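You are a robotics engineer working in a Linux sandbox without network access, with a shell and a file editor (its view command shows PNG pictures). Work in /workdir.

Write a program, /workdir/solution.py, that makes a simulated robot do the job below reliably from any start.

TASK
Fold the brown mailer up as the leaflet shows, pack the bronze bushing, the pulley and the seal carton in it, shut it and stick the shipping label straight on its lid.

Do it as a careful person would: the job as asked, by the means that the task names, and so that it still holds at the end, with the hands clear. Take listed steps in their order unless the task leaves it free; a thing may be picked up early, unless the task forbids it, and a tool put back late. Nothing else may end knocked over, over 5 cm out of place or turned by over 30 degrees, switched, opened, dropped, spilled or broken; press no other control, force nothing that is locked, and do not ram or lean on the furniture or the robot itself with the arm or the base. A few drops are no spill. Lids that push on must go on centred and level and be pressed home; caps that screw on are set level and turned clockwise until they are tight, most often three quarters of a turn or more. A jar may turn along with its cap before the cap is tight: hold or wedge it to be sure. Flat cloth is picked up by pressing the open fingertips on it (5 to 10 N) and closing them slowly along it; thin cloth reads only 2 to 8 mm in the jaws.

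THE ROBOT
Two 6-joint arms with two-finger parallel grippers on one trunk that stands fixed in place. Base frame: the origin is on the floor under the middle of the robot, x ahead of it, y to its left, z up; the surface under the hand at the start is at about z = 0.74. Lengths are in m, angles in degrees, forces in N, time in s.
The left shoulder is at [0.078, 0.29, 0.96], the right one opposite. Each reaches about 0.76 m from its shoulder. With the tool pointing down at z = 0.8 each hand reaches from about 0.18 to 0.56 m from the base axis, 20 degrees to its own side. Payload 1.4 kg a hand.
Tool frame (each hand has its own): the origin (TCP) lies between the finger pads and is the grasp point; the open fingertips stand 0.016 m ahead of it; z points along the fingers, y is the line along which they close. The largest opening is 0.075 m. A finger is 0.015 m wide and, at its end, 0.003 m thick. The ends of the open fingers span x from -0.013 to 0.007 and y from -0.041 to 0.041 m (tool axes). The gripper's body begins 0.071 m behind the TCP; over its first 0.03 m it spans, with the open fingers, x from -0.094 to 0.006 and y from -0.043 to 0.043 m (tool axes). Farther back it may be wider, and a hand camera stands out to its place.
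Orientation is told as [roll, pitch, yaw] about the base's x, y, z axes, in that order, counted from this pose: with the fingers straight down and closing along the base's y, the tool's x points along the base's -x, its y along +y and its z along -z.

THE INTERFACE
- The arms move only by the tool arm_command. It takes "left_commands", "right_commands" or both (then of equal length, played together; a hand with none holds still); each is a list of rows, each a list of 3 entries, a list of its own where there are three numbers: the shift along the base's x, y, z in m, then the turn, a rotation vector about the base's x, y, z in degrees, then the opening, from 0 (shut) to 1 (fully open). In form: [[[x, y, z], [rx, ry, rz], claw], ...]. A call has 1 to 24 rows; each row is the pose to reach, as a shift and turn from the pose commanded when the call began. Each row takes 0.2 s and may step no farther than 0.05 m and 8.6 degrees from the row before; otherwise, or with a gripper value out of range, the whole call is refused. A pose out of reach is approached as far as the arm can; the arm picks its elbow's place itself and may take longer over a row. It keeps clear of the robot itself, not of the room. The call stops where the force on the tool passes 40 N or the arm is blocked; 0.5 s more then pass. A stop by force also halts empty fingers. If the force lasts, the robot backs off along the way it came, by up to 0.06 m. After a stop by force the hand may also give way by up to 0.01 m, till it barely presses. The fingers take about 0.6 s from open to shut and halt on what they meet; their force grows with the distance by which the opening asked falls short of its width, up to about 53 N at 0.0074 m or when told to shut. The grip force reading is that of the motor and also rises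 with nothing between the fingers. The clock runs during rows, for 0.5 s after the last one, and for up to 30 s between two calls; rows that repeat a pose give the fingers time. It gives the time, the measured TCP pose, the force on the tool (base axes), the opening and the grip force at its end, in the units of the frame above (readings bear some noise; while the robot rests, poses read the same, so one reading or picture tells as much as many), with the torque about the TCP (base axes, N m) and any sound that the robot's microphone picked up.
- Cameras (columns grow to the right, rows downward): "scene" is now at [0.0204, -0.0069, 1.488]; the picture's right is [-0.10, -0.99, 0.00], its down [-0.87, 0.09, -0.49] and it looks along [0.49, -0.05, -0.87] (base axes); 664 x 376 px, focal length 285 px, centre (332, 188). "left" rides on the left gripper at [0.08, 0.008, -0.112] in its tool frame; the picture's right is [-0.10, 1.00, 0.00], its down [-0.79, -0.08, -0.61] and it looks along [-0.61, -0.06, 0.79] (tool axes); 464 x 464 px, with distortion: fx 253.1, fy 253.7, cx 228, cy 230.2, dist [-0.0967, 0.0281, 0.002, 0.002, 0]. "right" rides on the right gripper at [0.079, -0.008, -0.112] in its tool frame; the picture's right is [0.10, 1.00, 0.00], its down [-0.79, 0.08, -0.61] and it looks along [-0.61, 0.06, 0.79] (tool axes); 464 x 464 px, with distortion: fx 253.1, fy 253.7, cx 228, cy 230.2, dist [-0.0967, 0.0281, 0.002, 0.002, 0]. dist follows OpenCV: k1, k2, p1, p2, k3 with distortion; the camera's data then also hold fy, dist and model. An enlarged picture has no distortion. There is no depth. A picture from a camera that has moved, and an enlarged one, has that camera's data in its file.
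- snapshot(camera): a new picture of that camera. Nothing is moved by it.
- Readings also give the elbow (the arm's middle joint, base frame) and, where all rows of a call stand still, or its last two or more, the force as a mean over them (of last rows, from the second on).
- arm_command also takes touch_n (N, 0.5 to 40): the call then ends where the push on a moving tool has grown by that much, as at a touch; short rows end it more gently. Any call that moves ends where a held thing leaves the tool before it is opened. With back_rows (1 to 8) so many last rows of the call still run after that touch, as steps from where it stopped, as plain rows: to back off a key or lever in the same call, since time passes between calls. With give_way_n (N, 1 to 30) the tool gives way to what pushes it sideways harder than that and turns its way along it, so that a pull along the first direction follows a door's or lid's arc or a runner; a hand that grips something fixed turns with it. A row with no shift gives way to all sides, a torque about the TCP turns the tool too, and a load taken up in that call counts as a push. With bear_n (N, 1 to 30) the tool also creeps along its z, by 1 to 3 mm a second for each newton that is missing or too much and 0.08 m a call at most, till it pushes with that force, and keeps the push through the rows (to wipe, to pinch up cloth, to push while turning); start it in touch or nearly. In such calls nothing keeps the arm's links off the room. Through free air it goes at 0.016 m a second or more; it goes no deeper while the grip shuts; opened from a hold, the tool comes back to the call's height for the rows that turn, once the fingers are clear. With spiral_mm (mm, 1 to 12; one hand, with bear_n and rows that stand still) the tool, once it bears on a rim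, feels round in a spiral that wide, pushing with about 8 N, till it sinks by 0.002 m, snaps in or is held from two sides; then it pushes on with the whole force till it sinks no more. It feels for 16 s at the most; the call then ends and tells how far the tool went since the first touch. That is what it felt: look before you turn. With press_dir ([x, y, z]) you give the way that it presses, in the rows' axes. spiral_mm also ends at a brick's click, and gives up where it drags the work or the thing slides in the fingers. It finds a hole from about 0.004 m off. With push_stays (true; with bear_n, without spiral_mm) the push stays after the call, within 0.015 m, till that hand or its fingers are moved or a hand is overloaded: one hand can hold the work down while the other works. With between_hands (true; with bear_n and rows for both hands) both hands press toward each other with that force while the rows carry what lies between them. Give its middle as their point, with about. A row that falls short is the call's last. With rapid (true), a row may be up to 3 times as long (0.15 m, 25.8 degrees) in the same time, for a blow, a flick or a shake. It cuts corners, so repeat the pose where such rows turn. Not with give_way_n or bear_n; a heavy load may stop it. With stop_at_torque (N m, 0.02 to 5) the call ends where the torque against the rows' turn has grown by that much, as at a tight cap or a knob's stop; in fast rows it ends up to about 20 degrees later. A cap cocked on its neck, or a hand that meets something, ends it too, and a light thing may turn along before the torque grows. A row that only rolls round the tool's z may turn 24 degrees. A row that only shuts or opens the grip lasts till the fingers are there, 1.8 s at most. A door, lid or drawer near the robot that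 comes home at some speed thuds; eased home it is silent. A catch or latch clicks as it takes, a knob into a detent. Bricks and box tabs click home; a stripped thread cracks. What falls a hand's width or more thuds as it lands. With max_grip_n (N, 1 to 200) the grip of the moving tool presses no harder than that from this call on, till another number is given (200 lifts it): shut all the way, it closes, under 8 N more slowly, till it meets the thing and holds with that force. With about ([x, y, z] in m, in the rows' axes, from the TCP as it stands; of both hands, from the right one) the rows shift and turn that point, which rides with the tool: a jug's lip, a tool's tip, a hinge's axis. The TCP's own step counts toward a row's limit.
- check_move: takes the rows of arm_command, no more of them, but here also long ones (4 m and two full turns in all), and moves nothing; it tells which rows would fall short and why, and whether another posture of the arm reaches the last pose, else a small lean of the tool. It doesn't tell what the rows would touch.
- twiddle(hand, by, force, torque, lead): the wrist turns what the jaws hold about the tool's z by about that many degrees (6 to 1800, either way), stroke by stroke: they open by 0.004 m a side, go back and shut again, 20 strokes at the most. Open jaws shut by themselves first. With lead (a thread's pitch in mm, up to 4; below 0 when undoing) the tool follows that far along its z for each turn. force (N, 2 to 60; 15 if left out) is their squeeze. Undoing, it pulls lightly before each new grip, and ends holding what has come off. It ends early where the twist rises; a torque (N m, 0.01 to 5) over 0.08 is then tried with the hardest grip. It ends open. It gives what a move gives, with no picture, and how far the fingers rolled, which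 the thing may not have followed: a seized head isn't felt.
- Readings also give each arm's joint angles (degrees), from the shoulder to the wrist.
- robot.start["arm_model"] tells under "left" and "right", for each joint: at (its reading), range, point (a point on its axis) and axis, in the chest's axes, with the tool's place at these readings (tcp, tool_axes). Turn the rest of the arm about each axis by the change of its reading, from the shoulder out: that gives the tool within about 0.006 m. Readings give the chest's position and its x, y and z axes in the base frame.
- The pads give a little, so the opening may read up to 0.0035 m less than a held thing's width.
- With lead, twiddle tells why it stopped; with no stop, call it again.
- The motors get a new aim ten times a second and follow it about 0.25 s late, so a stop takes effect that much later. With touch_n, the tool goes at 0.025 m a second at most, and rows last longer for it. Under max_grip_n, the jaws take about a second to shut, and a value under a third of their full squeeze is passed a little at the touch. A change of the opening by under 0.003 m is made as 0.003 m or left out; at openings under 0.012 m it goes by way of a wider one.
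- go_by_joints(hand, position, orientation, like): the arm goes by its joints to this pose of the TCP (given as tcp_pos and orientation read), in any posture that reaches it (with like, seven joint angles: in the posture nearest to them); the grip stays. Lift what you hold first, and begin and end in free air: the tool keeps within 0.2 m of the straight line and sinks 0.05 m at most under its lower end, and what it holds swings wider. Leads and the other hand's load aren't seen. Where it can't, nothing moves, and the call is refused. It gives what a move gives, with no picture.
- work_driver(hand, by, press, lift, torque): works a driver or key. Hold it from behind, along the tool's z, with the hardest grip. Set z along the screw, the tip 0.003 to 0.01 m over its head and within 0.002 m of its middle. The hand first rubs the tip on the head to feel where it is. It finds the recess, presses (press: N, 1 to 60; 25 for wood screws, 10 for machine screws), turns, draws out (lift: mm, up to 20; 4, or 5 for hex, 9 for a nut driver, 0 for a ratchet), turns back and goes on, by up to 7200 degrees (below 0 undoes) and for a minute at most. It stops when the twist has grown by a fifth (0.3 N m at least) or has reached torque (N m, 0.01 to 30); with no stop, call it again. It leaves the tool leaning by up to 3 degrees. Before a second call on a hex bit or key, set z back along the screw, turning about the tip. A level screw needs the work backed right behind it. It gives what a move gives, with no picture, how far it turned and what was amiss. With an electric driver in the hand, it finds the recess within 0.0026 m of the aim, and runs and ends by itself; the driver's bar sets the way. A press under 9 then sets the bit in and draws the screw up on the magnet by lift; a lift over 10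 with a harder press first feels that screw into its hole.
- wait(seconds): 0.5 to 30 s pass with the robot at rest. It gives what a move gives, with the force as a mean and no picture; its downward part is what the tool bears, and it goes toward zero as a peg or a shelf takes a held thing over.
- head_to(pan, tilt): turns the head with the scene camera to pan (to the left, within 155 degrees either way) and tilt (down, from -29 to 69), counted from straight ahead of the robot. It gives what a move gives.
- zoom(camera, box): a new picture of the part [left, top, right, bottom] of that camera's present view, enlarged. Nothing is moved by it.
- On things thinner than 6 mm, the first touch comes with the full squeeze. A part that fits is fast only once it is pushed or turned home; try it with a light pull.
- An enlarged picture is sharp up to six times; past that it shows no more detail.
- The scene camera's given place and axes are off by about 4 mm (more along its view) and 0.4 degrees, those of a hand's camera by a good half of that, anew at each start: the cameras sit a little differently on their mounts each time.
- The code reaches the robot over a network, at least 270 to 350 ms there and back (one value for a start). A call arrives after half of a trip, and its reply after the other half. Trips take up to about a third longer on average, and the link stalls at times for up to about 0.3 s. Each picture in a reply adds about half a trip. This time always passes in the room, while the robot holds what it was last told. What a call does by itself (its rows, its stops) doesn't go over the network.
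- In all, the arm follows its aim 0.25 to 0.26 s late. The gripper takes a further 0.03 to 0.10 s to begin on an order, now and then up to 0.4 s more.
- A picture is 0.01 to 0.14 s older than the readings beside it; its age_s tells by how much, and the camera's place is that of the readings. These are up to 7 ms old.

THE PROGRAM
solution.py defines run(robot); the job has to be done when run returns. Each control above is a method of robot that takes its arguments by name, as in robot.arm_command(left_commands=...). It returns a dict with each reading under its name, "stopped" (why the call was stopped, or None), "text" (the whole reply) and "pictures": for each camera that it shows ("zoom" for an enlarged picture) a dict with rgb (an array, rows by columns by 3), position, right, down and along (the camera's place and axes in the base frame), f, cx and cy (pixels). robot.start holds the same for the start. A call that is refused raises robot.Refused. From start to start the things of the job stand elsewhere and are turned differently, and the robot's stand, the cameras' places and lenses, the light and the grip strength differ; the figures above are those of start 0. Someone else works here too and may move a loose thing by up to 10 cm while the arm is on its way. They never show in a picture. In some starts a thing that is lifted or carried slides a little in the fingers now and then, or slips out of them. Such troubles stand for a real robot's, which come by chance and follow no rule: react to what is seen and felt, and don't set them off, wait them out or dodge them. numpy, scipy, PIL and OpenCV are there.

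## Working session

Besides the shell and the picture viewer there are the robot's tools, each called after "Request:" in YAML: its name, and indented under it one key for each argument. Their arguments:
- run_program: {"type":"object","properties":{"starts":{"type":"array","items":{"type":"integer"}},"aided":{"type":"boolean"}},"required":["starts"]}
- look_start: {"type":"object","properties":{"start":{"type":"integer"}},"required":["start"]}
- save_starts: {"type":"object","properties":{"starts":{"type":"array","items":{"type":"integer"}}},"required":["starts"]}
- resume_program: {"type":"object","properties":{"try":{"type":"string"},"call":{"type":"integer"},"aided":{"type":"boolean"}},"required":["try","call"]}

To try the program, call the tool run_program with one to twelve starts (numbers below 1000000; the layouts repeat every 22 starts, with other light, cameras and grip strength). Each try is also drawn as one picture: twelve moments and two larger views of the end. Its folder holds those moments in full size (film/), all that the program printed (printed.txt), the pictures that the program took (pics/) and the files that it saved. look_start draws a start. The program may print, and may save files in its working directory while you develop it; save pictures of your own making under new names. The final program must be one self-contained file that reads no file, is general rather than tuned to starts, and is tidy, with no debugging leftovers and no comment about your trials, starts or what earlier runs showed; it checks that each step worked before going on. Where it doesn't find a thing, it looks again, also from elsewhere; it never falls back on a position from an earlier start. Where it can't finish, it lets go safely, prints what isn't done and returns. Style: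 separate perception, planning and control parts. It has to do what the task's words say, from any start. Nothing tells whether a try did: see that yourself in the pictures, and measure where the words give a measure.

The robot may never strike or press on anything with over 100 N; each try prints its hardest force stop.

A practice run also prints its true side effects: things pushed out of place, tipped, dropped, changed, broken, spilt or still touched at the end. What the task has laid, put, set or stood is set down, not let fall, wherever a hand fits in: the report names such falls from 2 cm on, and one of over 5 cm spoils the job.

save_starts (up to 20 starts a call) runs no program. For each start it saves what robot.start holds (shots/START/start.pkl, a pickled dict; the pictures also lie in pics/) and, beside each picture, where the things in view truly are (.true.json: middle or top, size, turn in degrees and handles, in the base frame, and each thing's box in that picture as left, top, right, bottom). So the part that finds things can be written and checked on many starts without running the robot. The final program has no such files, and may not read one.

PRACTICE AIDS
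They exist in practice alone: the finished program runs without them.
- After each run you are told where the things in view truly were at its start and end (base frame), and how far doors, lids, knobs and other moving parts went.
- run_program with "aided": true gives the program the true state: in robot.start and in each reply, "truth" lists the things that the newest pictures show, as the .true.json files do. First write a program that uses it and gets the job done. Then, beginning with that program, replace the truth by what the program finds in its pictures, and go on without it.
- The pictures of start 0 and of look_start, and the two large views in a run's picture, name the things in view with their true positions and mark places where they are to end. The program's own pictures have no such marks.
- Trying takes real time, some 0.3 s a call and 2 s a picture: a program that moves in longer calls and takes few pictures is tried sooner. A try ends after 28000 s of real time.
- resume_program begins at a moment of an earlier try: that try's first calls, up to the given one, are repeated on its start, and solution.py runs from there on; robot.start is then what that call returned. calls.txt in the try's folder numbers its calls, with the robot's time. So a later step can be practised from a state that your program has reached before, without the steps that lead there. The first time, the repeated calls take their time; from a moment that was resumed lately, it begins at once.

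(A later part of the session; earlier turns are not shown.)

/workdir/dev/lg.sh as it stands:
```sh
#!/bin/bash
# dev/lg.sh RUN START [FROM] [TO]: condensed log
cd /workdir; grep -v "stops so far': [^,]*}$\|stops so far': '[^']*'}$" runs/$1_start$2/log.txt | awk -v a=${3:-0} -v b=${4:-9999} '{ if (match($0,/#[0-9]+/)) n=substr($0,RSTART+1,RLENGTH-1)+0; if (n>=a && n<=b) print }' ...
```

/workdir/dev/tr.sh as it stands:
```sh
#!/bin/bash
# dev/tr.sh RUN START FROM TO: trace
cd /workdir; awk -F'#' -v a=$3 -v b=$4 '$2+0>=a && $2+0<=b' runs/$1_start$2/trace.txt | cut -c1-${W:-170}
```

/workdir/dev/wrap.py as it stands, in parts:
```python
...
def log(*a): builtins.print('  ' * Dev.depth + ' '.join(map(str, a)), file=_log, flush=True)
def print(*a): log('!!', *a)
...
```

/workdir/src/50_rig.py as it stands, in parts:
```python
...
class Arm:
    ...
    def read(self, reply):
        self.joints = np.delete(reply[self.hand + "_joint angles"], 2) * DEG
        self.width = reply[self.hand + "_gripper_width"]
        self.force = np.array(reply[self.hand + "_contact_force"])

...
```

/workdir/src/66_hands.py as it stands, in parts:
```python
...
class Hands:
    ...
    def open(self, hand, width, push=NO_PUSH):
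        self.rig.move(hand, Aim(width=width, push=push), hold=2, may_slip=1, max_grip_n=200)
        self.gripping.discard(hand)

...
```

```bash
cd /workdir && python3 - <<'E'
import re,glob
for f in sorted(glob.glob('runs/109_*/log.txt')):
    L=open(f).read().split('\n'); T=open(f.replace('log','trace')).read().split('\n')
    for i,l in enumerate(L):
        if 'pinch' in l:
            n=int(re.search(r'#(\d+)',L[i-1])[1]) if '#' in L[i-1] else None
            if n is None: continue
            rows=[t for t in T if t.startswith('#') and n<int(re.match(r'#(\d+)',t)[1])<n+12]
            k=[j for j,t in enumerate(rows) if re.search(r'F\[-?\d+ -?\d+ ([12345]\d)\]',t)]
            print(f.split('/')[1][4:],l.strip()[6:44])
            if k:
                for t in rows[max(k[0]-1,0):k[0]+3]: print('      ',t[:100])
E
```

```text
start1 left [-30. 214.] z [0.34, 0.0, -0.94] 
       #182 l [-27 246 8] lag[-3 -3 -1] F[-0 2 2] w72  
       #183 l [-30 248 1] lag[0 -5 -1] F[2 1 26] w72  
       #184 l [-31 248 2] lag[1 -5 -1] F[2 2 25] w60 (397,50,-63) 
       #185 l [-31 231 22] lag[1 0 5] F[3 2 24] w53 (396,49,-62) tf=53
start1 left [ 40. -52.] z [0.17, 0.0, -0.98] 
       #195 l [42 -83 6] lag[-2 -0 1] F[-2 0 2] w75 (385,47,-62) 
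       #196 l [42 -81 -1] lag[-2 -2 1] F[0 -4 24] w75 (385,46,-62) 
       #197 l [41 -79 -1] lag[-1 -4 2] F[2 -2 24] w71  
       #198 l [42 -68 29] lag[-2 -1 2] F[2 -2 24] w59 (386,47,-62) fw=57
start1 right [163. -28.] z [-0.0, 0.34, -0.94
       #494 r [194 -28 7] lag[1 0 0] F[-1 -1 1] w75  
       #495 r [197 -30 2] lag[-2 2 -1] F[-1 -1 27] w75  
       #496 r [200 -31 0] lag[-6 3 1] F[2 -2 27] w63 (403,123,-91) 
       #497 r [189 -31 21] lag[-1 3 1] F[4 -2 25] w59 (405,122,-92) rI=37
start1 left [-163.  -28.] z [0.0, 0.34, -0.94
       #542 l [-196 -33 7] lag[2 5 -0] F[-0 -7 6] w75  
       #543 l [-198 -38 1] lag[4 10 0] F[1 -1 28] w75  
       #544 l [-198 -37 1] lag[4 9 0] F[-0 -1 27] w68 (404,126,-92) 
       #545 l [-178 -34 18] lag[-10 5 5] F[1 -1 24] w40  
start1 left [-163.  -28.] z [-0.0, 0.34, -0.9
       #555 l [-194 -29 7] lag[-1 1 -0] F[2 -4 6] w75  
       #556 l [-196 -35 1] lag[2 7 0] F[4 0 26] w74  
       #557 l [-198 -36 1] lag[3 8 0] F[1 0 27] w68 (403,130,-92) 
       #558 l [-187 -30 24] lag[-1 2 -1] F[-1 -0 26] w62 (405,129,-91) lI=36 lT=4
start10 left [ -0. 214.] z [0.5, -0.0, -0.87] 
       #120 l [-0 243 6] lag[0 0 1] F[-5 -6 1] w72  
       #121 l [-3 243 0] lag[3 -0 1] F[-0 -1 27] w72  
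       #122 l [-3 245 0] lag[3 -2 1] F[0 0 26] w59 (406,51,-63) 
       #123 l [-2 230 19] lag[2 2 7] F[1 2 24] w53 (406,51,-62) tf=53
start10 left [ 40. -52.] z [0.34, -0.0, -0.94]
       #131 l [41 -83 6] lag[-1 -0 0] F[-3 1 1] w75  
       #132 l [39 -82 1] lag[1 -1 -0] F[-1 -3 25] w75  
       #133 l [38 -80 1] lag[2 -3 0] F[-1 -2 26] w71  
       #134 l [41 -65 30] lag[-1 -4 1] F[-1 -1 26] w61 (394,50,-63) fw=58
start10 right [163. -28.] z [0.0, 0.34, -0.94]
       #490 r [195 -31 5] lag[-1 3 2] F[-1 -3 5] w75  
       #491 r [195 -36 -0] lag[-1 8 1] F[-4 0 27] w74  
       #492 r [197 -36 -1] lag[-3 8 2] F[-0 -1 27] w64 (406,125,-90) 
       #493 r [186 -33 24] lag[3 5 -3] F[1 -1 27] w62 (407,125,-91) rI=36 rT=4
start10 left [-163.  -28.] z [-0.0, 0.34, -0.9
       #542 l [-194 -29 7] lag[-1 1 -1] F[0 -2 0] w75  
       #543 l [-194 -32 0] lag[-0 4 1] F[2 0 26] w74  
       #544 l [-195 -31 1] lag[1 3 0] F[0 -0 26] w66 (408,129,-91) 
       #545 l [-186 -26 23] lag[-2 -2 -1] F[-2 0 26] w62 (410,129,-91) lI=37 lT=4
start11 left [-30. 214.] z [0.34, -0.0, -0.94]
       #160 l [-27 239 7] lag[-3 4 -0] F[-0 1 2] w72  
       #161 l [-31 240 2] lag[1 3 -1] F[-2 -4 26] w72  
       #162 l [-28 244 3] lag[-2 -1 -2] F[0 1 26] w58 (401,49,-61) 
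       #163 l [-29 229 21] lag[-1 3 4] F[-2 -1 26] w53  tf=54
start11 left [-40. -52.] z [0.17, -0.0, -0.98]
       #173 l [-36 -82 6] lag[-4 -1 1] F[1 0 2] w74 (386,46,-62) 
       #174 l [-37 -81 3] lag[-3 -2 -2] F[0 -3 25] w74  
       #175 l [-35 -81 4] lag[-5 -2 -3] F[-1 -3 26] w72 (385,46,-62) 
       #176 l [-37 -70 31] lag[-3 1 -0] F[-2 -3 25] w59 (387,47,-62) fw=58
start11 right [163. -28.] z [-0.0, 0.34, -0.94
       #432 r [195 -29 6] lag[-1 1 1] F[1 -1 2] w75  
       #433 r [199 -30 1] lag[-4 3 -0] F[-2 -3 27] w74  
       #434 r [200 -30 2] lag[-5 2 -1] F[-0 -2 30] w67 (400,126,-91) 
       #435 r [187 -33 26] lag[0 5 -3] F[3 -1 26] w62 (401,127,-91) rI=39
start11 left [-163.  -28.] z [-0.0, 0.34, -0.9
       #480 l [-194 -32 6] lag[-1 4 1] F[1 -6 6] w75  
       #481 l [-194 -36 2] lag[-1 8 -1] F[5 -2 29] w74  
       #482 l [-197 -36 1] lag[3 8 -0] F[1 -3 30] w62 (401,136,-91) bw=89
       #483 l [-188 -33 22] lag[0 5 -1] F[-2 -3 30] w60 (403,137,-91) lI=38
start12 left [-30. 214.] z [0.34, -0.0, -0.94]
       #178 l [-32 240 6] lag[2 3 0] F[-3 -4 1] w72  
       #179 l [-35 244 -1] lag[5 -1 2] F[-0 -2 21] w72  
       #180 l [-35 243 -1] lag[5 -1 2] F[2 2 21] w64 (389,56,-62) 
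       #181 l [-37 214 6] lag[7 17 22] F[-1 -3 25] w19 (389,58,-62) 
start12 left [-30. 214.] z [0.34, -0.0, -0.94]
       #191 l [-29 242 6] lag[-1 1 1] F[-3 -5 1] w72  
       #192 l [-30 245 -1] lag[-0 -2 2] F[2 1 22] w72  
       #193 l [-29 245 -0] lag[-1 -2 1] F[-0 -1 20] w61 (386,57,-62) 
       #194 l [-31 230 19] lag[1 1 8] F[-1 1 24] w52  tf=53
start12 left [-40. -52.] z [0.17, -0.0, -0.98]
       #206 l [-42 -84 6] lag[2 1 1] F[-2 1 5] w75  
       #207 l [-44 -85 3] lag[4 1 -2] F[0 3 24] w74  
       #208 l [-44 -87 3] lag[4 4 -2] F[0 -1 25] w63 (370,53,-62) 
       #209 l [-46 -74 27] lag[6 3 0] F[-2 -4 25] w59  fw=53
start12 right [163. -28.] z [-0.0, 0.34, -0.94
       #488 r [194 -28 5] lag[0 0 2] F[-1 -1 2] w75  
       #489 r [196 -33 1] lag[-2 5 0] F[-2 -1 28] w74  
       #490 r [198 -32 0] lag[-4 4 1] F[-0 -2 28] w64 (395,131,-89) 
       #491 r [187 -31 25] lag[1 3 -3] F[3 -1 26] w62  rI=36 rT=4
start12 left [-163.  -28.] z [-0.0, 0.34, -0.9
       #541 l [-193 -30 7] lag[-1 2 0] F[3 -4 4] w75  
       #542 l [-194 -33 3] lag[-0 5 -2] F[4 -0 27] w74  
       #543 l [-199 -33 2] lag[4 5 -1] F[-0 -0 26] w61 (395,133,-89) 
       #544 l [-189 -31 22] lag[1 3 -1] F[-1 -2 29] w59 (396,133,-89) lI=38
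start16 left [-30. 214.] z [0.34, 0.0, -0.94] 
       #157 l [-30 240 3] lag[-0 3 4] F[-4 -4 -0] w72  
       #158 l [-31 243 1] lag[1 -0 -0] F[-2 -4 27] w72  
       #159 l [-30 245 1] lag[0 -2 0] F[0 0 26] w61 (401,56,-62) 
       #160 l [-27 230 22] lag[-3 1 5] F[-0 0 24] w52 (399,55,-62) tf=52
start16 left [-40. -52.] z [0.17, 0.0, -0.98] 
       #170 l [-39 -83 6] lag[-1 0 1] F[0 1 1] w75  
       #171 l [-41 -82 2] lag[1 -1 -1] F[0 -3 27] w75  
       #172 l [-41 -80 2] lag[0 -3 -1] F[-0 -2 26] w71  
       #173 l [-44 -68 29] lag[4 -1 2] F[-2 -3 24] w59 (384,54,-62) fw=57
start16 right [163. -28.] z [-0.0, 0.34, -0.94
       #428 r [194 -28 6] lag[0 -0 1] F[-0 -1 2] w75  
       #429 r [195 -30 1] lag[-0 2 -0] F[-5 -1 25] w74  
       #430 r [197 -31 1] lag[-3 3 0] F[-2 -1 26] w65 (400,132,-90) 
       #431 r [186 -30 23] lag[2 3 -1] F[4 -1 26] w62 (402,132,-90) rI=36 rT=5
start16 left [-163.  -28.] z [-0.0, 0.34, -0.9
       #475 l [-194 -28 6] lag[0 0 1] F[1 -3 1] w75  
       #476 l [-195 -30 0] lag[1 2 0] F[4 -0 26] w74  
       #477 l [-196 -28 2] lag[0 0 0] F[1 -1 8] w71 (403,137,-90) 
       #478 l [-195 -28 3] lag[-1 -0 -0] F[1 -0 6] w75  
start16 left [-163.  -28.] z [0.0, 0.34, -0.94
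       #492 l [-195 -31 7] lag[1 3 0] F[1 -2 1] w75  
       #493 l [-195 -30 -0] lag[1 2 1] F[4 -1 26] w74  
       #494 l [-199 -30 0] lag[5 2 1] F[1 -1 26] w60 (402,140,-91) 
       #495 l [-188 -25 22] lag[-0 -3 -2] F[-2 -2 27] w58 (404,141,-90) bw=89 lI=38
start18 left [  0. 214.] z [0.5, -0.0, -0.87] 
       #125 l [3 240 12] lag[-3 3 -5] F[0 0 1] w72  
       #126 l [1 242 6] lag[-1 1 -5] F[-4 -5 28] w71  
       #127 l [3 247 7] lag[-3 -4 -6] F[-3 -2 27] w51 (394,56,-60) 
       #128 l [5 227 14] lag[-5 7 9] F[1 1 22] w18 (394,57,-60) 
start18 left [  0. 214.] z [0.5, -0.0, -0.87] 
       #138 l [-2 244 13] lag[2 -1 -6] F[-1 -0 4] w72  
       #139 l [-4 244 6] lag[4 -1 -5] F[-4 -6 29] w71  
       #140 l [-3 247 6] lag[3 -4 -5] F[-3 -2 27] w55 (402,60,-60) 
       #141 l [3 235 29] lag[-3 -3 -4] F[-1 0 25] w52  tf=54
start18 left [ 40. -52.] z [0.34, -0.0, -0.94]
       #148 l [39 -83 8] lag[2 0 -1] F[-3 -1 1] w75 (386,59,-60) 
       #149 l [35 -80 2] lag[5 -3 -2] F[-4 -4 28] w75  
       #150 l [36 -78 3] lag[4 -5 -2] F[-3 -4 28] w71 (387,59,-60) 
       #151 l [39 -66 33] lag[1 -4 -2] F[-3 -2 28] w61 (388,60,-60) fw=59
start18 right [163. -28.] z [-0.0, 0.34, -0.94
       #449 r [195 -30 5] lag[-1 3 2] F[-1 -2 6] w75  
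       #450 r [198 -33 2] lag[-3 5 -1] F[-3 -1 28] w75  
       #451 r [198 -32 2] lag[-4 4 -1] F[-0 -3 29] w66 (395,133,-90) 
       #452 r [186 -34 25] lag[2 7 -3] F[2 -1 27] w62  rfe=99 rI=38 rT=2
start18 left [-163.  -28.] z [0.0, 0.34, -0.94
       #494 l [-194 -29 7] lag[-0 0 0] F[0 -2 1] w75  
       #495 l [-194 -33 4] lag[0 4 -3] F[4 -2 32] w74  
       #496 l [-201 -31 4] lag[7 2 -3] F[-1 -3 31] w57 (396,143,-91) lI=2
       #497 l [-192 -29 24] lag[3 1 -5] F[-1 -2 30] w57  lI=39
start19 left [-30. 214.] z [0.34, 0.0, -0.94] 
       #185 l [-30 243 6] lag[0 -0 1] F[2 4 5] w72  
       #186 l [-31 244 5] lag[1 -1 -4] F[0 -2 30] w71  
       #187 l [-29 246 6] lag[-0 -3 -5] F[1 1 27] w59 (391,55,-62) 
       #188 l [-28 235 26] lag[-2 -3 -0] F[-0 2 24] w52  tf=54
start19 left [-40. -52.] z [0.17, -0.0, -0.98]
       #196 l [-41 -84 6] lag[1 1 1] F[-2 -0 1] w75  
       #197 l [-40 -81 3] lag[0 -2 -3] F[-1 -3 27] w75  
       #198 l [-40 -79 3] lag[0 -4 -2] F[-1 -3 28] w69  
       #199 l [-43 -69 32] lag[3 -1 -2] F[-2 -3 27] w59 (377,55,-63) fw=57
start19 right [163. -28.] z [0.0, 0.34, -0.94]
       #513 r [194 -27 5] lag[0 -1 2] F[0 -0 1] w75  
       #514 r [197 -31 0] lag[-2 3 1] F[-2 -1 26] w74  
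       #515 r [200 -31 -1] lag[-5 3 1] F[2 -1 27] w63 (400,117,-93) 
       #516 r [191 -31 23] lag[-2 3 -2] F[4 -3 26] w57 (401,117,-93) rI=38
start19 left [-163.  -28.] z [0.0, 0.34, -0.94
       #564 l [-194 -27 6] lag[0 -1 1] F[1 -2 1] w75  
       #565 l [-196 -30 1] lag[1 2 -1] F[4 -2 28] w74  
       #566 l [-198 -29 2] lag[4 1 -1] F[1 -1 28] w66 (402,123,-94) 
       #567 l [-186 -26 24] lag[-2 -2 -2] F[-1 -2 27] w62 (402,122,-94) lI=40
start21 left [  0. 214.] z [0.34, 0.0, -0.94] 
       #157 l [1 242 9] lag[-1 1 -2] F[-0 0 2] w72  
       #158 l [-0 240 4] lag[0 3 -3] F[2 -1 27] w72  
       #159 l [1 243 3] lag[-1 -0 -2] F[1 1 28] w63  
       #160 l [3 214 18] lag[-3 16 10] F[-2 -7 29] w53  tf=51
start21 left [-40. -52.] z [0.17, -0.0, -0.98]
       #167 l [-41 -83 11] lag[1 -0 -4] F[-1 1 6] w75  
       #168 l [-44 -87 6] lag[4 4 -5] F[2 3 30] w74  
       #169 l [-45 -99 4] lag[5 15 -3] F[1 -2 30] w38  
       #170 l [-42 -88 10] lag[2 5 -9] F[-1 0 8] w53  
start21 left [-40. -52.] z [0.17, 0.0, -0.98] 
       #182 l [-42 -83 11] lag[2 -0 -5] F[-3 2 7] w75  
       #183 l [-44 -87 6] lag[4 4 -5] F[-0 4 29] w74  
       #184 l [-45 -97 4] lag[5 14 -4] F[-0 -1 29] w41  
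       #185 l [-41 -89 11] lag[1 6 -10] F[-2 -1 7] w56 (381,43,-60) 
start21 left [-40. -52.] z [0.17, 0.0, -0.98] 
       #196 l [-41 -82 11] lag[1 -1 -4] F[-3 2 7] w74  
       #197 l [-43 -87 6] lag[3 4 -5] F[0 3 29] w74  
       #198 l [-44 -99 5] lag[4 16 -4] F[1 -2 29] w37  
       #199 l [-42 -91 10] lag[2 8 -10] F[-2 -1 9] w52  
start3 left [ -0. 214.] z [0.34, 0.0, -0.94] 
       #122 l [1 242 6] lag[-1 1 1] F[-5 -5 1] w72  
       #123 l [-5 243 -4] lag[5 -0 5] F[3 1 22] w72  
       #124 l [-5 243 -4] lag[5 -0 5] F[2 3 22] w64 (396,50,-59) 
       #125 l [-6 226 15] lag[6 4 14] F[1 1 24] w53 (395,49,-59) tf=53
start3 left [-40. -52.] z [0.17, 0.0, -0.98] 
       #135 l [-44 -83 6] lag[4 0 1] F[-2 2 6] w75  
       #136 l [-45 -86 2] lag[5 3 -1] F[1 2 24] w75  
       #137 l [-45 -90 2] lag[5 7 -1] F[0 -1 24] w59 (384,46,-59) 
       #138 l [-47 -74 25] lag[7 3 1] F[-1 -3 26] w58  fw=52
start3 right [163. -28.] z [0.0, 0.34, -0.94]
       #429 r [192 -26 7] lag[3 -2 0] F[-0 -0 2] w75  
       #430 r [191 -31 2] lag[3 3 -1] F[-3 -1 26] w74  
       #431 r [196 -31 1] lag[-2 3 -1] F[-1 0 26] w60 (408,126,-92) 
       #432 r [187 -29 23] lag[1 1 -2] F[2 -0 25] w58 (410,125,-92) rI=38
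start3 left [-163.  -28.] z [0.0, 0.34, -0.94
       #474 l [-194 -27 7] lag[-0 -1 -0] F[0 -2 1] w75  
       #475 l [-196 -27 1] lag[1 -1 0] F[2 2 23] w75  
       #476 l [-198 -27 0] lag[4 -1 1] F[-1 1 24] w66 (409,129,-92) 
       #477 l [-186 -23 21] lag[-2 -5 1] F[-3 1 23] w60 (413,129,-91) lI=39
start6 left [-30. 214.] z [0.34, 0.0, -0.94] 
       #178 l [-29 241 9] lag[-1 2 -2] F[-5 -5 3] w72  
       #179 l [-34 244 2] lag[4 -1 -1] F[0 -2 28] w71  
       #180 l [-33 245 3] lag[3 -2 -2] F[-2 -2 27] w60 (398,49,-60) 
       #181 l [-34 234 21] lag[4 -2 5] F[-1 2 23] w52 (398,48,-60) tf=53
start6 left [-40. -52.] z [0.17, 0.0, -0.98] 
       #196 l [-39 -83 7] lag[-1 -0 0] F[-1 1 1] w75  
       #197 l [-40 -81 2] lag[0 -2 -1] F[-0 -4 26] w75  
       #198 l [-40 -79 1] lag[0 -5 -0] F[-0 -3 25] w70 (383,52,-60) 
       #199 l [-41 -69 29] lag[1 -1 1] F[-3 -3 25] w59 (385,52,-60) fw=57
start6 right [163. -28.] z [-0.0, 0.34, -0.94
       #514 r [196 -31 5] lag[-2 3 2] F[0 -2 5] w75  
       #515 r [198 -32 2] lag[-4 4 -2] F[-3 -3 28] w75  
       #516 r [199 -32 2] lag[-5 4 -1] F[1 -2 30] w69 (397,131,-90) 
       #517 r [170 -32 14] lag[18 4 10] F[0 -2 23] w20 (397,130,-90) 
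start6 right [163. -28.] z [0.0, 0.34, -0.94]
       #524 r [194 -28 6] lag[-0 0 0] F[-1 -1 1] w75  
       #525 r [196 -30 2] lag[-2 2 -1] F[-2 -2 28] w74  
       #526 r [198 -29 2] lag[-4 1 -1] F[1 -3 29] w67 (397,125,-89) 
       #527 r [187 -31 26] lag[1 3 -4] F[4 -1 28] w62 (398,125,-89) rfe=100 rI=38 rT=3
start6 left [-163.  -28.] z [0.0, 0.34, -0.94
       #580 l [-195 -28 7] lag[1 0 0] F[0 -2 1] w75  
       #581 l [-197 -30 2] lag[2 2 -1] F[5 -3 28] w74  
       #582 l [-199 -30 1] lag[5 2 -1] F[1 -2 29] w66 (398,133,-90) 
       #583 l [-188 -28 23] lag[0 -0 -1] F[-1 -2 28] w62  lI=39
```

```bash
cd /workdir && dev/lg.sh 109 19 88 184 | cut -c1-170; dev/tr.sh 109 19 95 128 | cut -c1-110; grep -n "DRAG_FORCE =" src/*.py; sed -n '/^def drag_route/,/^DRAG_PANELS/p' src/60_plans.py
```

```text
#90 look p30 1s (489,120,126) d(-0,2,1)  
#90 > dragging the blank
!! Trouble with dragging the blank: the right hand cannot reach [0.6 0.  0.7]
#131 look p39 1s (378,113,-159) d(-1,2,1)  
#131 > dragging the blank
!! Trouble with dragging the blank: the right hand cannot reach [ 0.5 -0.1  0.7]
#149 look p43 1s (375,84,-110) d(-0,2,0)  
#149 > dragging the blank
  #156 EXTRA {'stopped': 'stopped in row 13 (left hand): the force on the tool passed its limit at 40 N (the readings are from after the stop); the commanded pose is now 
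!! Trouble with dragging the blank: stopped in row 13 (left hand): the force on the tool passed its limit at 40 N (the readings are from after the stop); the commanded po
#165 look p45 1s (393,64,-77) d(0,2,0)  
#165 > dragging the blank
#180 look p49 1s (387,53,-62) d(0,2,0)  
#180 == folding the front and back walls (363 s)
#180 > the tuck flap
  pinch left [-30. 214.] z [0.34, 0.0, -0.94] tilt 52 cost 3.2
#95 l [122 5 4] lag[4 -5 -1] F[0 1 12] w0 | r [-109 162 4] lag[-0 1 -1] F[-1 -3 15] w0  
#96 l [120 4 5] lag[6 -4 -2] F[-4 -4 9] w0 | r [-108 161 0] lag[-1 2 3] F[9 6 8] w0 (454,121,157) 
#98 l [121 32 74] lag[2 -1 0] F[-1 -1 -2] w0 | r [-134 134 69] lag[-0 -0 1] F[1 0 -2] w0 (453,121,157) 
#99 l [216 -120 210] lag[1 -1 0] F[1 0 -0] w0  
#100 r [-28 468 210] lag[-2 1 -0] F[-1 -1 1] w0  
#101 l [118 -83 60] lag[-4 -1 3] F[2 1 -0] w0  
#102 r [2 247 58] lag[-2 -4 4] F[2 2 -1] w0  
#104 l [116 -83 9] lag[-2 -1 2] F[-0 -1 2] w0 | r [0 243 9] lag[-2 -1 2] F[-0 -1 1] w0  
#105 l [114 -84 4] lag[-0 -1 -1] F[-1 -1 13] w0 | r [-1 242 3] lag[-1 0 -0] F[-1 -3 14] w0  
#106 l [116 -83 4] lag[-2 -1 -1] F[-5 -3 9] w0 | r [2 243 4] lag[-4 -1 -1] F[-4 -3 8] w0 (411,118,156) 
#108 l [129 -79 4] lag[2 0 -1] F[-4 -3 9] w0 | r [13 247 4] lag[-1 0 -1] F[-5 -3 8] w0 (398,119,157) 
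#110 l [133 -76 73] lag[1 -1 1] F[-1 -1 -1] w0 | r [15 248 73] lag[2 0 1] F[-0 -1 -2] w0  
#111 l [165 -144 209] lag[3 -0 1] F[-0 -0 -2] w0  
#112 r [-83 446 209] lag[1 -1 1] F[0 -0 -2] w0  
#113 l [-113 -82 58] lag[-1 -2 4] F[5 -1 -1] w0  
#114 r [-107 163 59] lag[-2 0 4] F[2 3 1] w0  
#116 l [-113 -82 7] lag[-1 -2 4] F[0 -1 1] w0 | r [-109 163 8] lag[-1 -0 2] F[-1 -0 1] w0  
#117 l [-114 -82 4] lag[0 -3 -2] F[5 -0 12] w0 | r [-109 163 6] lag[-1 0 -3] F[1 2 13] w0  
#118 l [-115 -80 5] lag[1 -4 -2] F[-6 5 7] w0 | r [-115 157 4] lag[6 6 -1] F[7 1 8] w0 (383,118,-163) 
#120 l [-103 -88 5] lag[2 -4 -2] F[-6 3 8] w0 | r [-132 149 2] lag[6 5 0] F[8 2 8] w0 (380,113,-157) 
#122 l [-101 -88 80] lag[1 -1 -0] F[0 -1 -2] w0  
#123 r [-114 165 67] lag[-3 2 3] F[-7 -1 0] w0 (378,113,-159) 
#124 l [-35 -403 219] lag[-3 2 1] F[-1 -1 -1] w0  
#128 r [351 519 220] lag[-2 2 0] F[-1 2 1] w0  
src/60_plans.py:166:DRAG_FORCE = 8.0
def drag_route(belief, goal):
    """The corners of a way along which the flat blank can be dragged and turned to a stand."""
    mailer = belief.mailer()
    start, end = Stand.of(mailer).at(TURNING_POINT)[:2], goal.at(TURNING_POINT)[:2]
    need = min(room_for_blank(Stand.of(mailer), belief), room_for_blank(goal, belief), 0.025) - 0.003
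    swing, routes = wrap(goal.yaw - mailer.yaw), []
    for yaw in (mailer.yaw + swing, mailer.yaw + swing - 360 * np.sign(swing)):
        first, last = np.r_[start, mailer.yaw], np.r_[end, yaw]
        routes.append([first, last])
        for pivot in [(end[0] + x, y) for x in (-0.04, -0.02, 0.0, 0.04) for y in np.arange(0.0, 0.24, 0.03)]:
            before, after = np.r_[pivot, mailer.yaw], np.r_[pivot, yaw]
            routes += [[first, before, last], [first, after, last], [first, before, after, last]]

    def cost(route):
        stands = stands_along(route)
        room = min(room_for_blank(stand, belief) for stand in stands)
        return len(stands) + 2 * len(route) + 2000 * max(need - room, 0)

    return min(routes, key=cost)


def work_zone(belief, route):
    """Places on the table that the mailer or the fingers will pass over."""
    blank = np.vstack([RIM_POINT[::3], 0.6 * RIM_POINT[::6]])
    walls, sides = stand_for_walls(belief), stand_for_sides(belief)
    return np.vstack([stand.at(blank) for stand in stands_along(route)] + [
        sides.at(blank[blank[:, 1] < 0.12]),
        walls.at([(-0.13, y, 0) for y in (0.1, 0.16, 0.22, 0.27)]),
        sides.at([(-0.27, y, 0) for y in (-0.04, 0.0, 0.04)]),
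    ])


def room_from(zone, place):
    return np.linalg.norm((zone - place)[:, :2], axis=1).min()


def parking_places(belief, zone, name):
    """Bare places outside the work zone where a part can wait, the best first."""
    others = np.array([sighting.place for key, sighting in belief.things.items() if key != name])

    def cost(place):
        reach = np.hypot(*(place - CHAINS["left"].base)[:2])
        return (max(0.065 - room_from(zone, place), 0) * 30 + max(0.08 - room_from(others, place), 0) * 40
                + max(abs(reach - 0.41) - 0.07, 0) * 6 - min(room_from(zone, place), 0.12))

    table = belief.table
    places = [np.array([x, y, TABLE_Z]) for x in np.arange(table.front + 0.05, table.back - 0.07, 0.015) for y in np.arange(0.25, 0.6, 0.015)]
    return sorted(filter(table.is_bare, places), key=cost)


DRAG_FORCE = 8.0
DRAG_PANELS = [name for name in NAMES if name != "bottom" and not name.endswith("top")]
```

```bash
cd /workdir && dev/tr.sh 109 19 151 159 | cut -c1-130; for p in "16 dragging" "10 back" "12 front" "16 inner" "19 side"; do set -- $p; n=$(grep -B3 "Trouble with.*$2.*40 N" runs/109_start$1/log.txt | grep EXTRA | sed 's/.*#\([0-9]*\).*/\1/' | head -1); echo "--- $p $n"; dev/tr.sh 109 $1 $((n-4)) $((n+1)) | cut -c1-150; done
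```

```text
#151 l [-106 163 63] lag[-3 -0 0] F[0 -1 0] w0  
#152 r [128 -2 60] lag[-3 2 3] F[3 -3 0] w0  
#154 l [-106 161 7] lag[-3 2 4] F[0 2 1] w0 | r [125 -1 10] lag[0 1 1] F[1 0 2] w0  
#155 l [-105 163 4] lag[-4 0 -1] F[1 2 12] w0 | r [125 -1 3] lag[1 1 -0] F[1 0 12] w0  
#156 l [-100 166 1] lag[0 0 0] F[-3 -2 1] w0 | r [118 -4 3] lag[0 0 0] F[-1 5 2] w0 (393,64,-77) 
#157 l [-100 166 74] lag[0 0 2] F[0 1 -2] w0  
#158 r [118 -13 77] lag[-0 8 1] F[-0 1 -2] w0  
#159 l [-455 111 217] lag[0 1 3] F[-1 4 1] w0  
--- 16 dragging 131
#127 r [111 -84 67] lag[3 -1 -4] F[1 -1 1] w0  
#129 l [-107 159 5] lag[-3 4 6] F[-1 -3 2] w0 | r [113 -85 10] lag[1 1 1] F[0 -1 2] w0  
#130 l [-108 163 2] lag[-2 1 1] F[1 1 12] w0 | r [113 -85 3] lag[1 1 0] F[-0 2 12] w0  
#131 l [-103 160 -1] lag[0 0 0] F[-2 -1 1] w0 | r [112 -82 3] lag[0 0 0] F[-0 4 3] w0 (409,48,-68) 
#132 l [-112 150 72] lag[4 0 1] F[-0 0 -2] w0  
--- 10 back 155
#151 l [-63 267 6] lag[-1 -6 0] F[-2 -7 2] w0  
#153 l [-67 138 77] lag[-1 -3 2] F[1 1 1] w0  bw=41 lW=2 l=9
#154 l [-71 107 56] lag[1 -16 -15] F[-2 10 1] w0  bw=47 lW=7
#155 l [-74 89 46] lag[0 0 0] F[-1 -1 0] w0 (405,53,-60 tilt 5) bw=50 lW=4 l=4
#156 l [-111 124 98] lag[-4 -5 -4] F[-0 -5 1] w0 (405,54,-59 tilt 7) bw=42 rO=2
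--- 12 front 210
#206 l [-42 -84 6] lag[2 1 1] F[-2 1 5] w75  
#207 l [-44 -85 3] lag[4 1 -2] F[0 3 24] w74  
#208 l [-44 -87 3] lag[4 4 -2] F[0 -1 25] w63 (370,53,-62) 
#209 l [-46 -74 27] lag[6 3 0] F[-2 -4 25] w59  fw=53
#210 l [-45 -74 35] lag[0 0 0] F[-1 -0 4] w75 (373,54,-62) fw=24
#211 l [-44 -73 36] lag[-1 -1 -0] F[-2 -1 4] w74  
--- 16 inner 477
#473 l [-193 -31 5] lag[-1 4 2] F[1 -3 2] w75  
#474 l [-195 -25 7] lag[0 -3 0] F[1 -1 2] w75  
#475 l [-194 -28 6] lag[0 0 1] F[1 -3 1] w75  
#476 l [-195 -30 0] lag[1 2 0] F[4 -0 26] w74  
#477 l [-196 -28 2] lag[0 0 0] F[1 -1 8] w71 (403,137,-90) 
#478 l [-195 -28 3] lag[-1 -0 -0] F[1 -0 6] w75  
--- 19 side 591
#587 l [-92 -22 67] lag[-5 -1 4] F[0 -0 5] w36  lI=35 lT=69
#588 l [-91 -22 61] lag[-8 -1 3] F[-0 -1 5] w36  lT=82
#589 l [-84 -22 44] lag[-4 -0 0] F[-0 -1 3] w39  lbe=94 lfe=94 lI=37 lT=98
#590 l [-80 -22 16] lag[-4 0 2] F[0 -0 2] w33  lbe=91 lfe=91 lI=58
#591 l [-85 -24 6] lag[0 0 0] F[-1 0 -0] w28 (402,126,-94) lI=85 lO=89 lT=78
#592 l [-87 -38 78] lag[2 -0 1] F[-1 -1 -2] w28 (398,125,-92) lI=47 lO=63 lT=58
```

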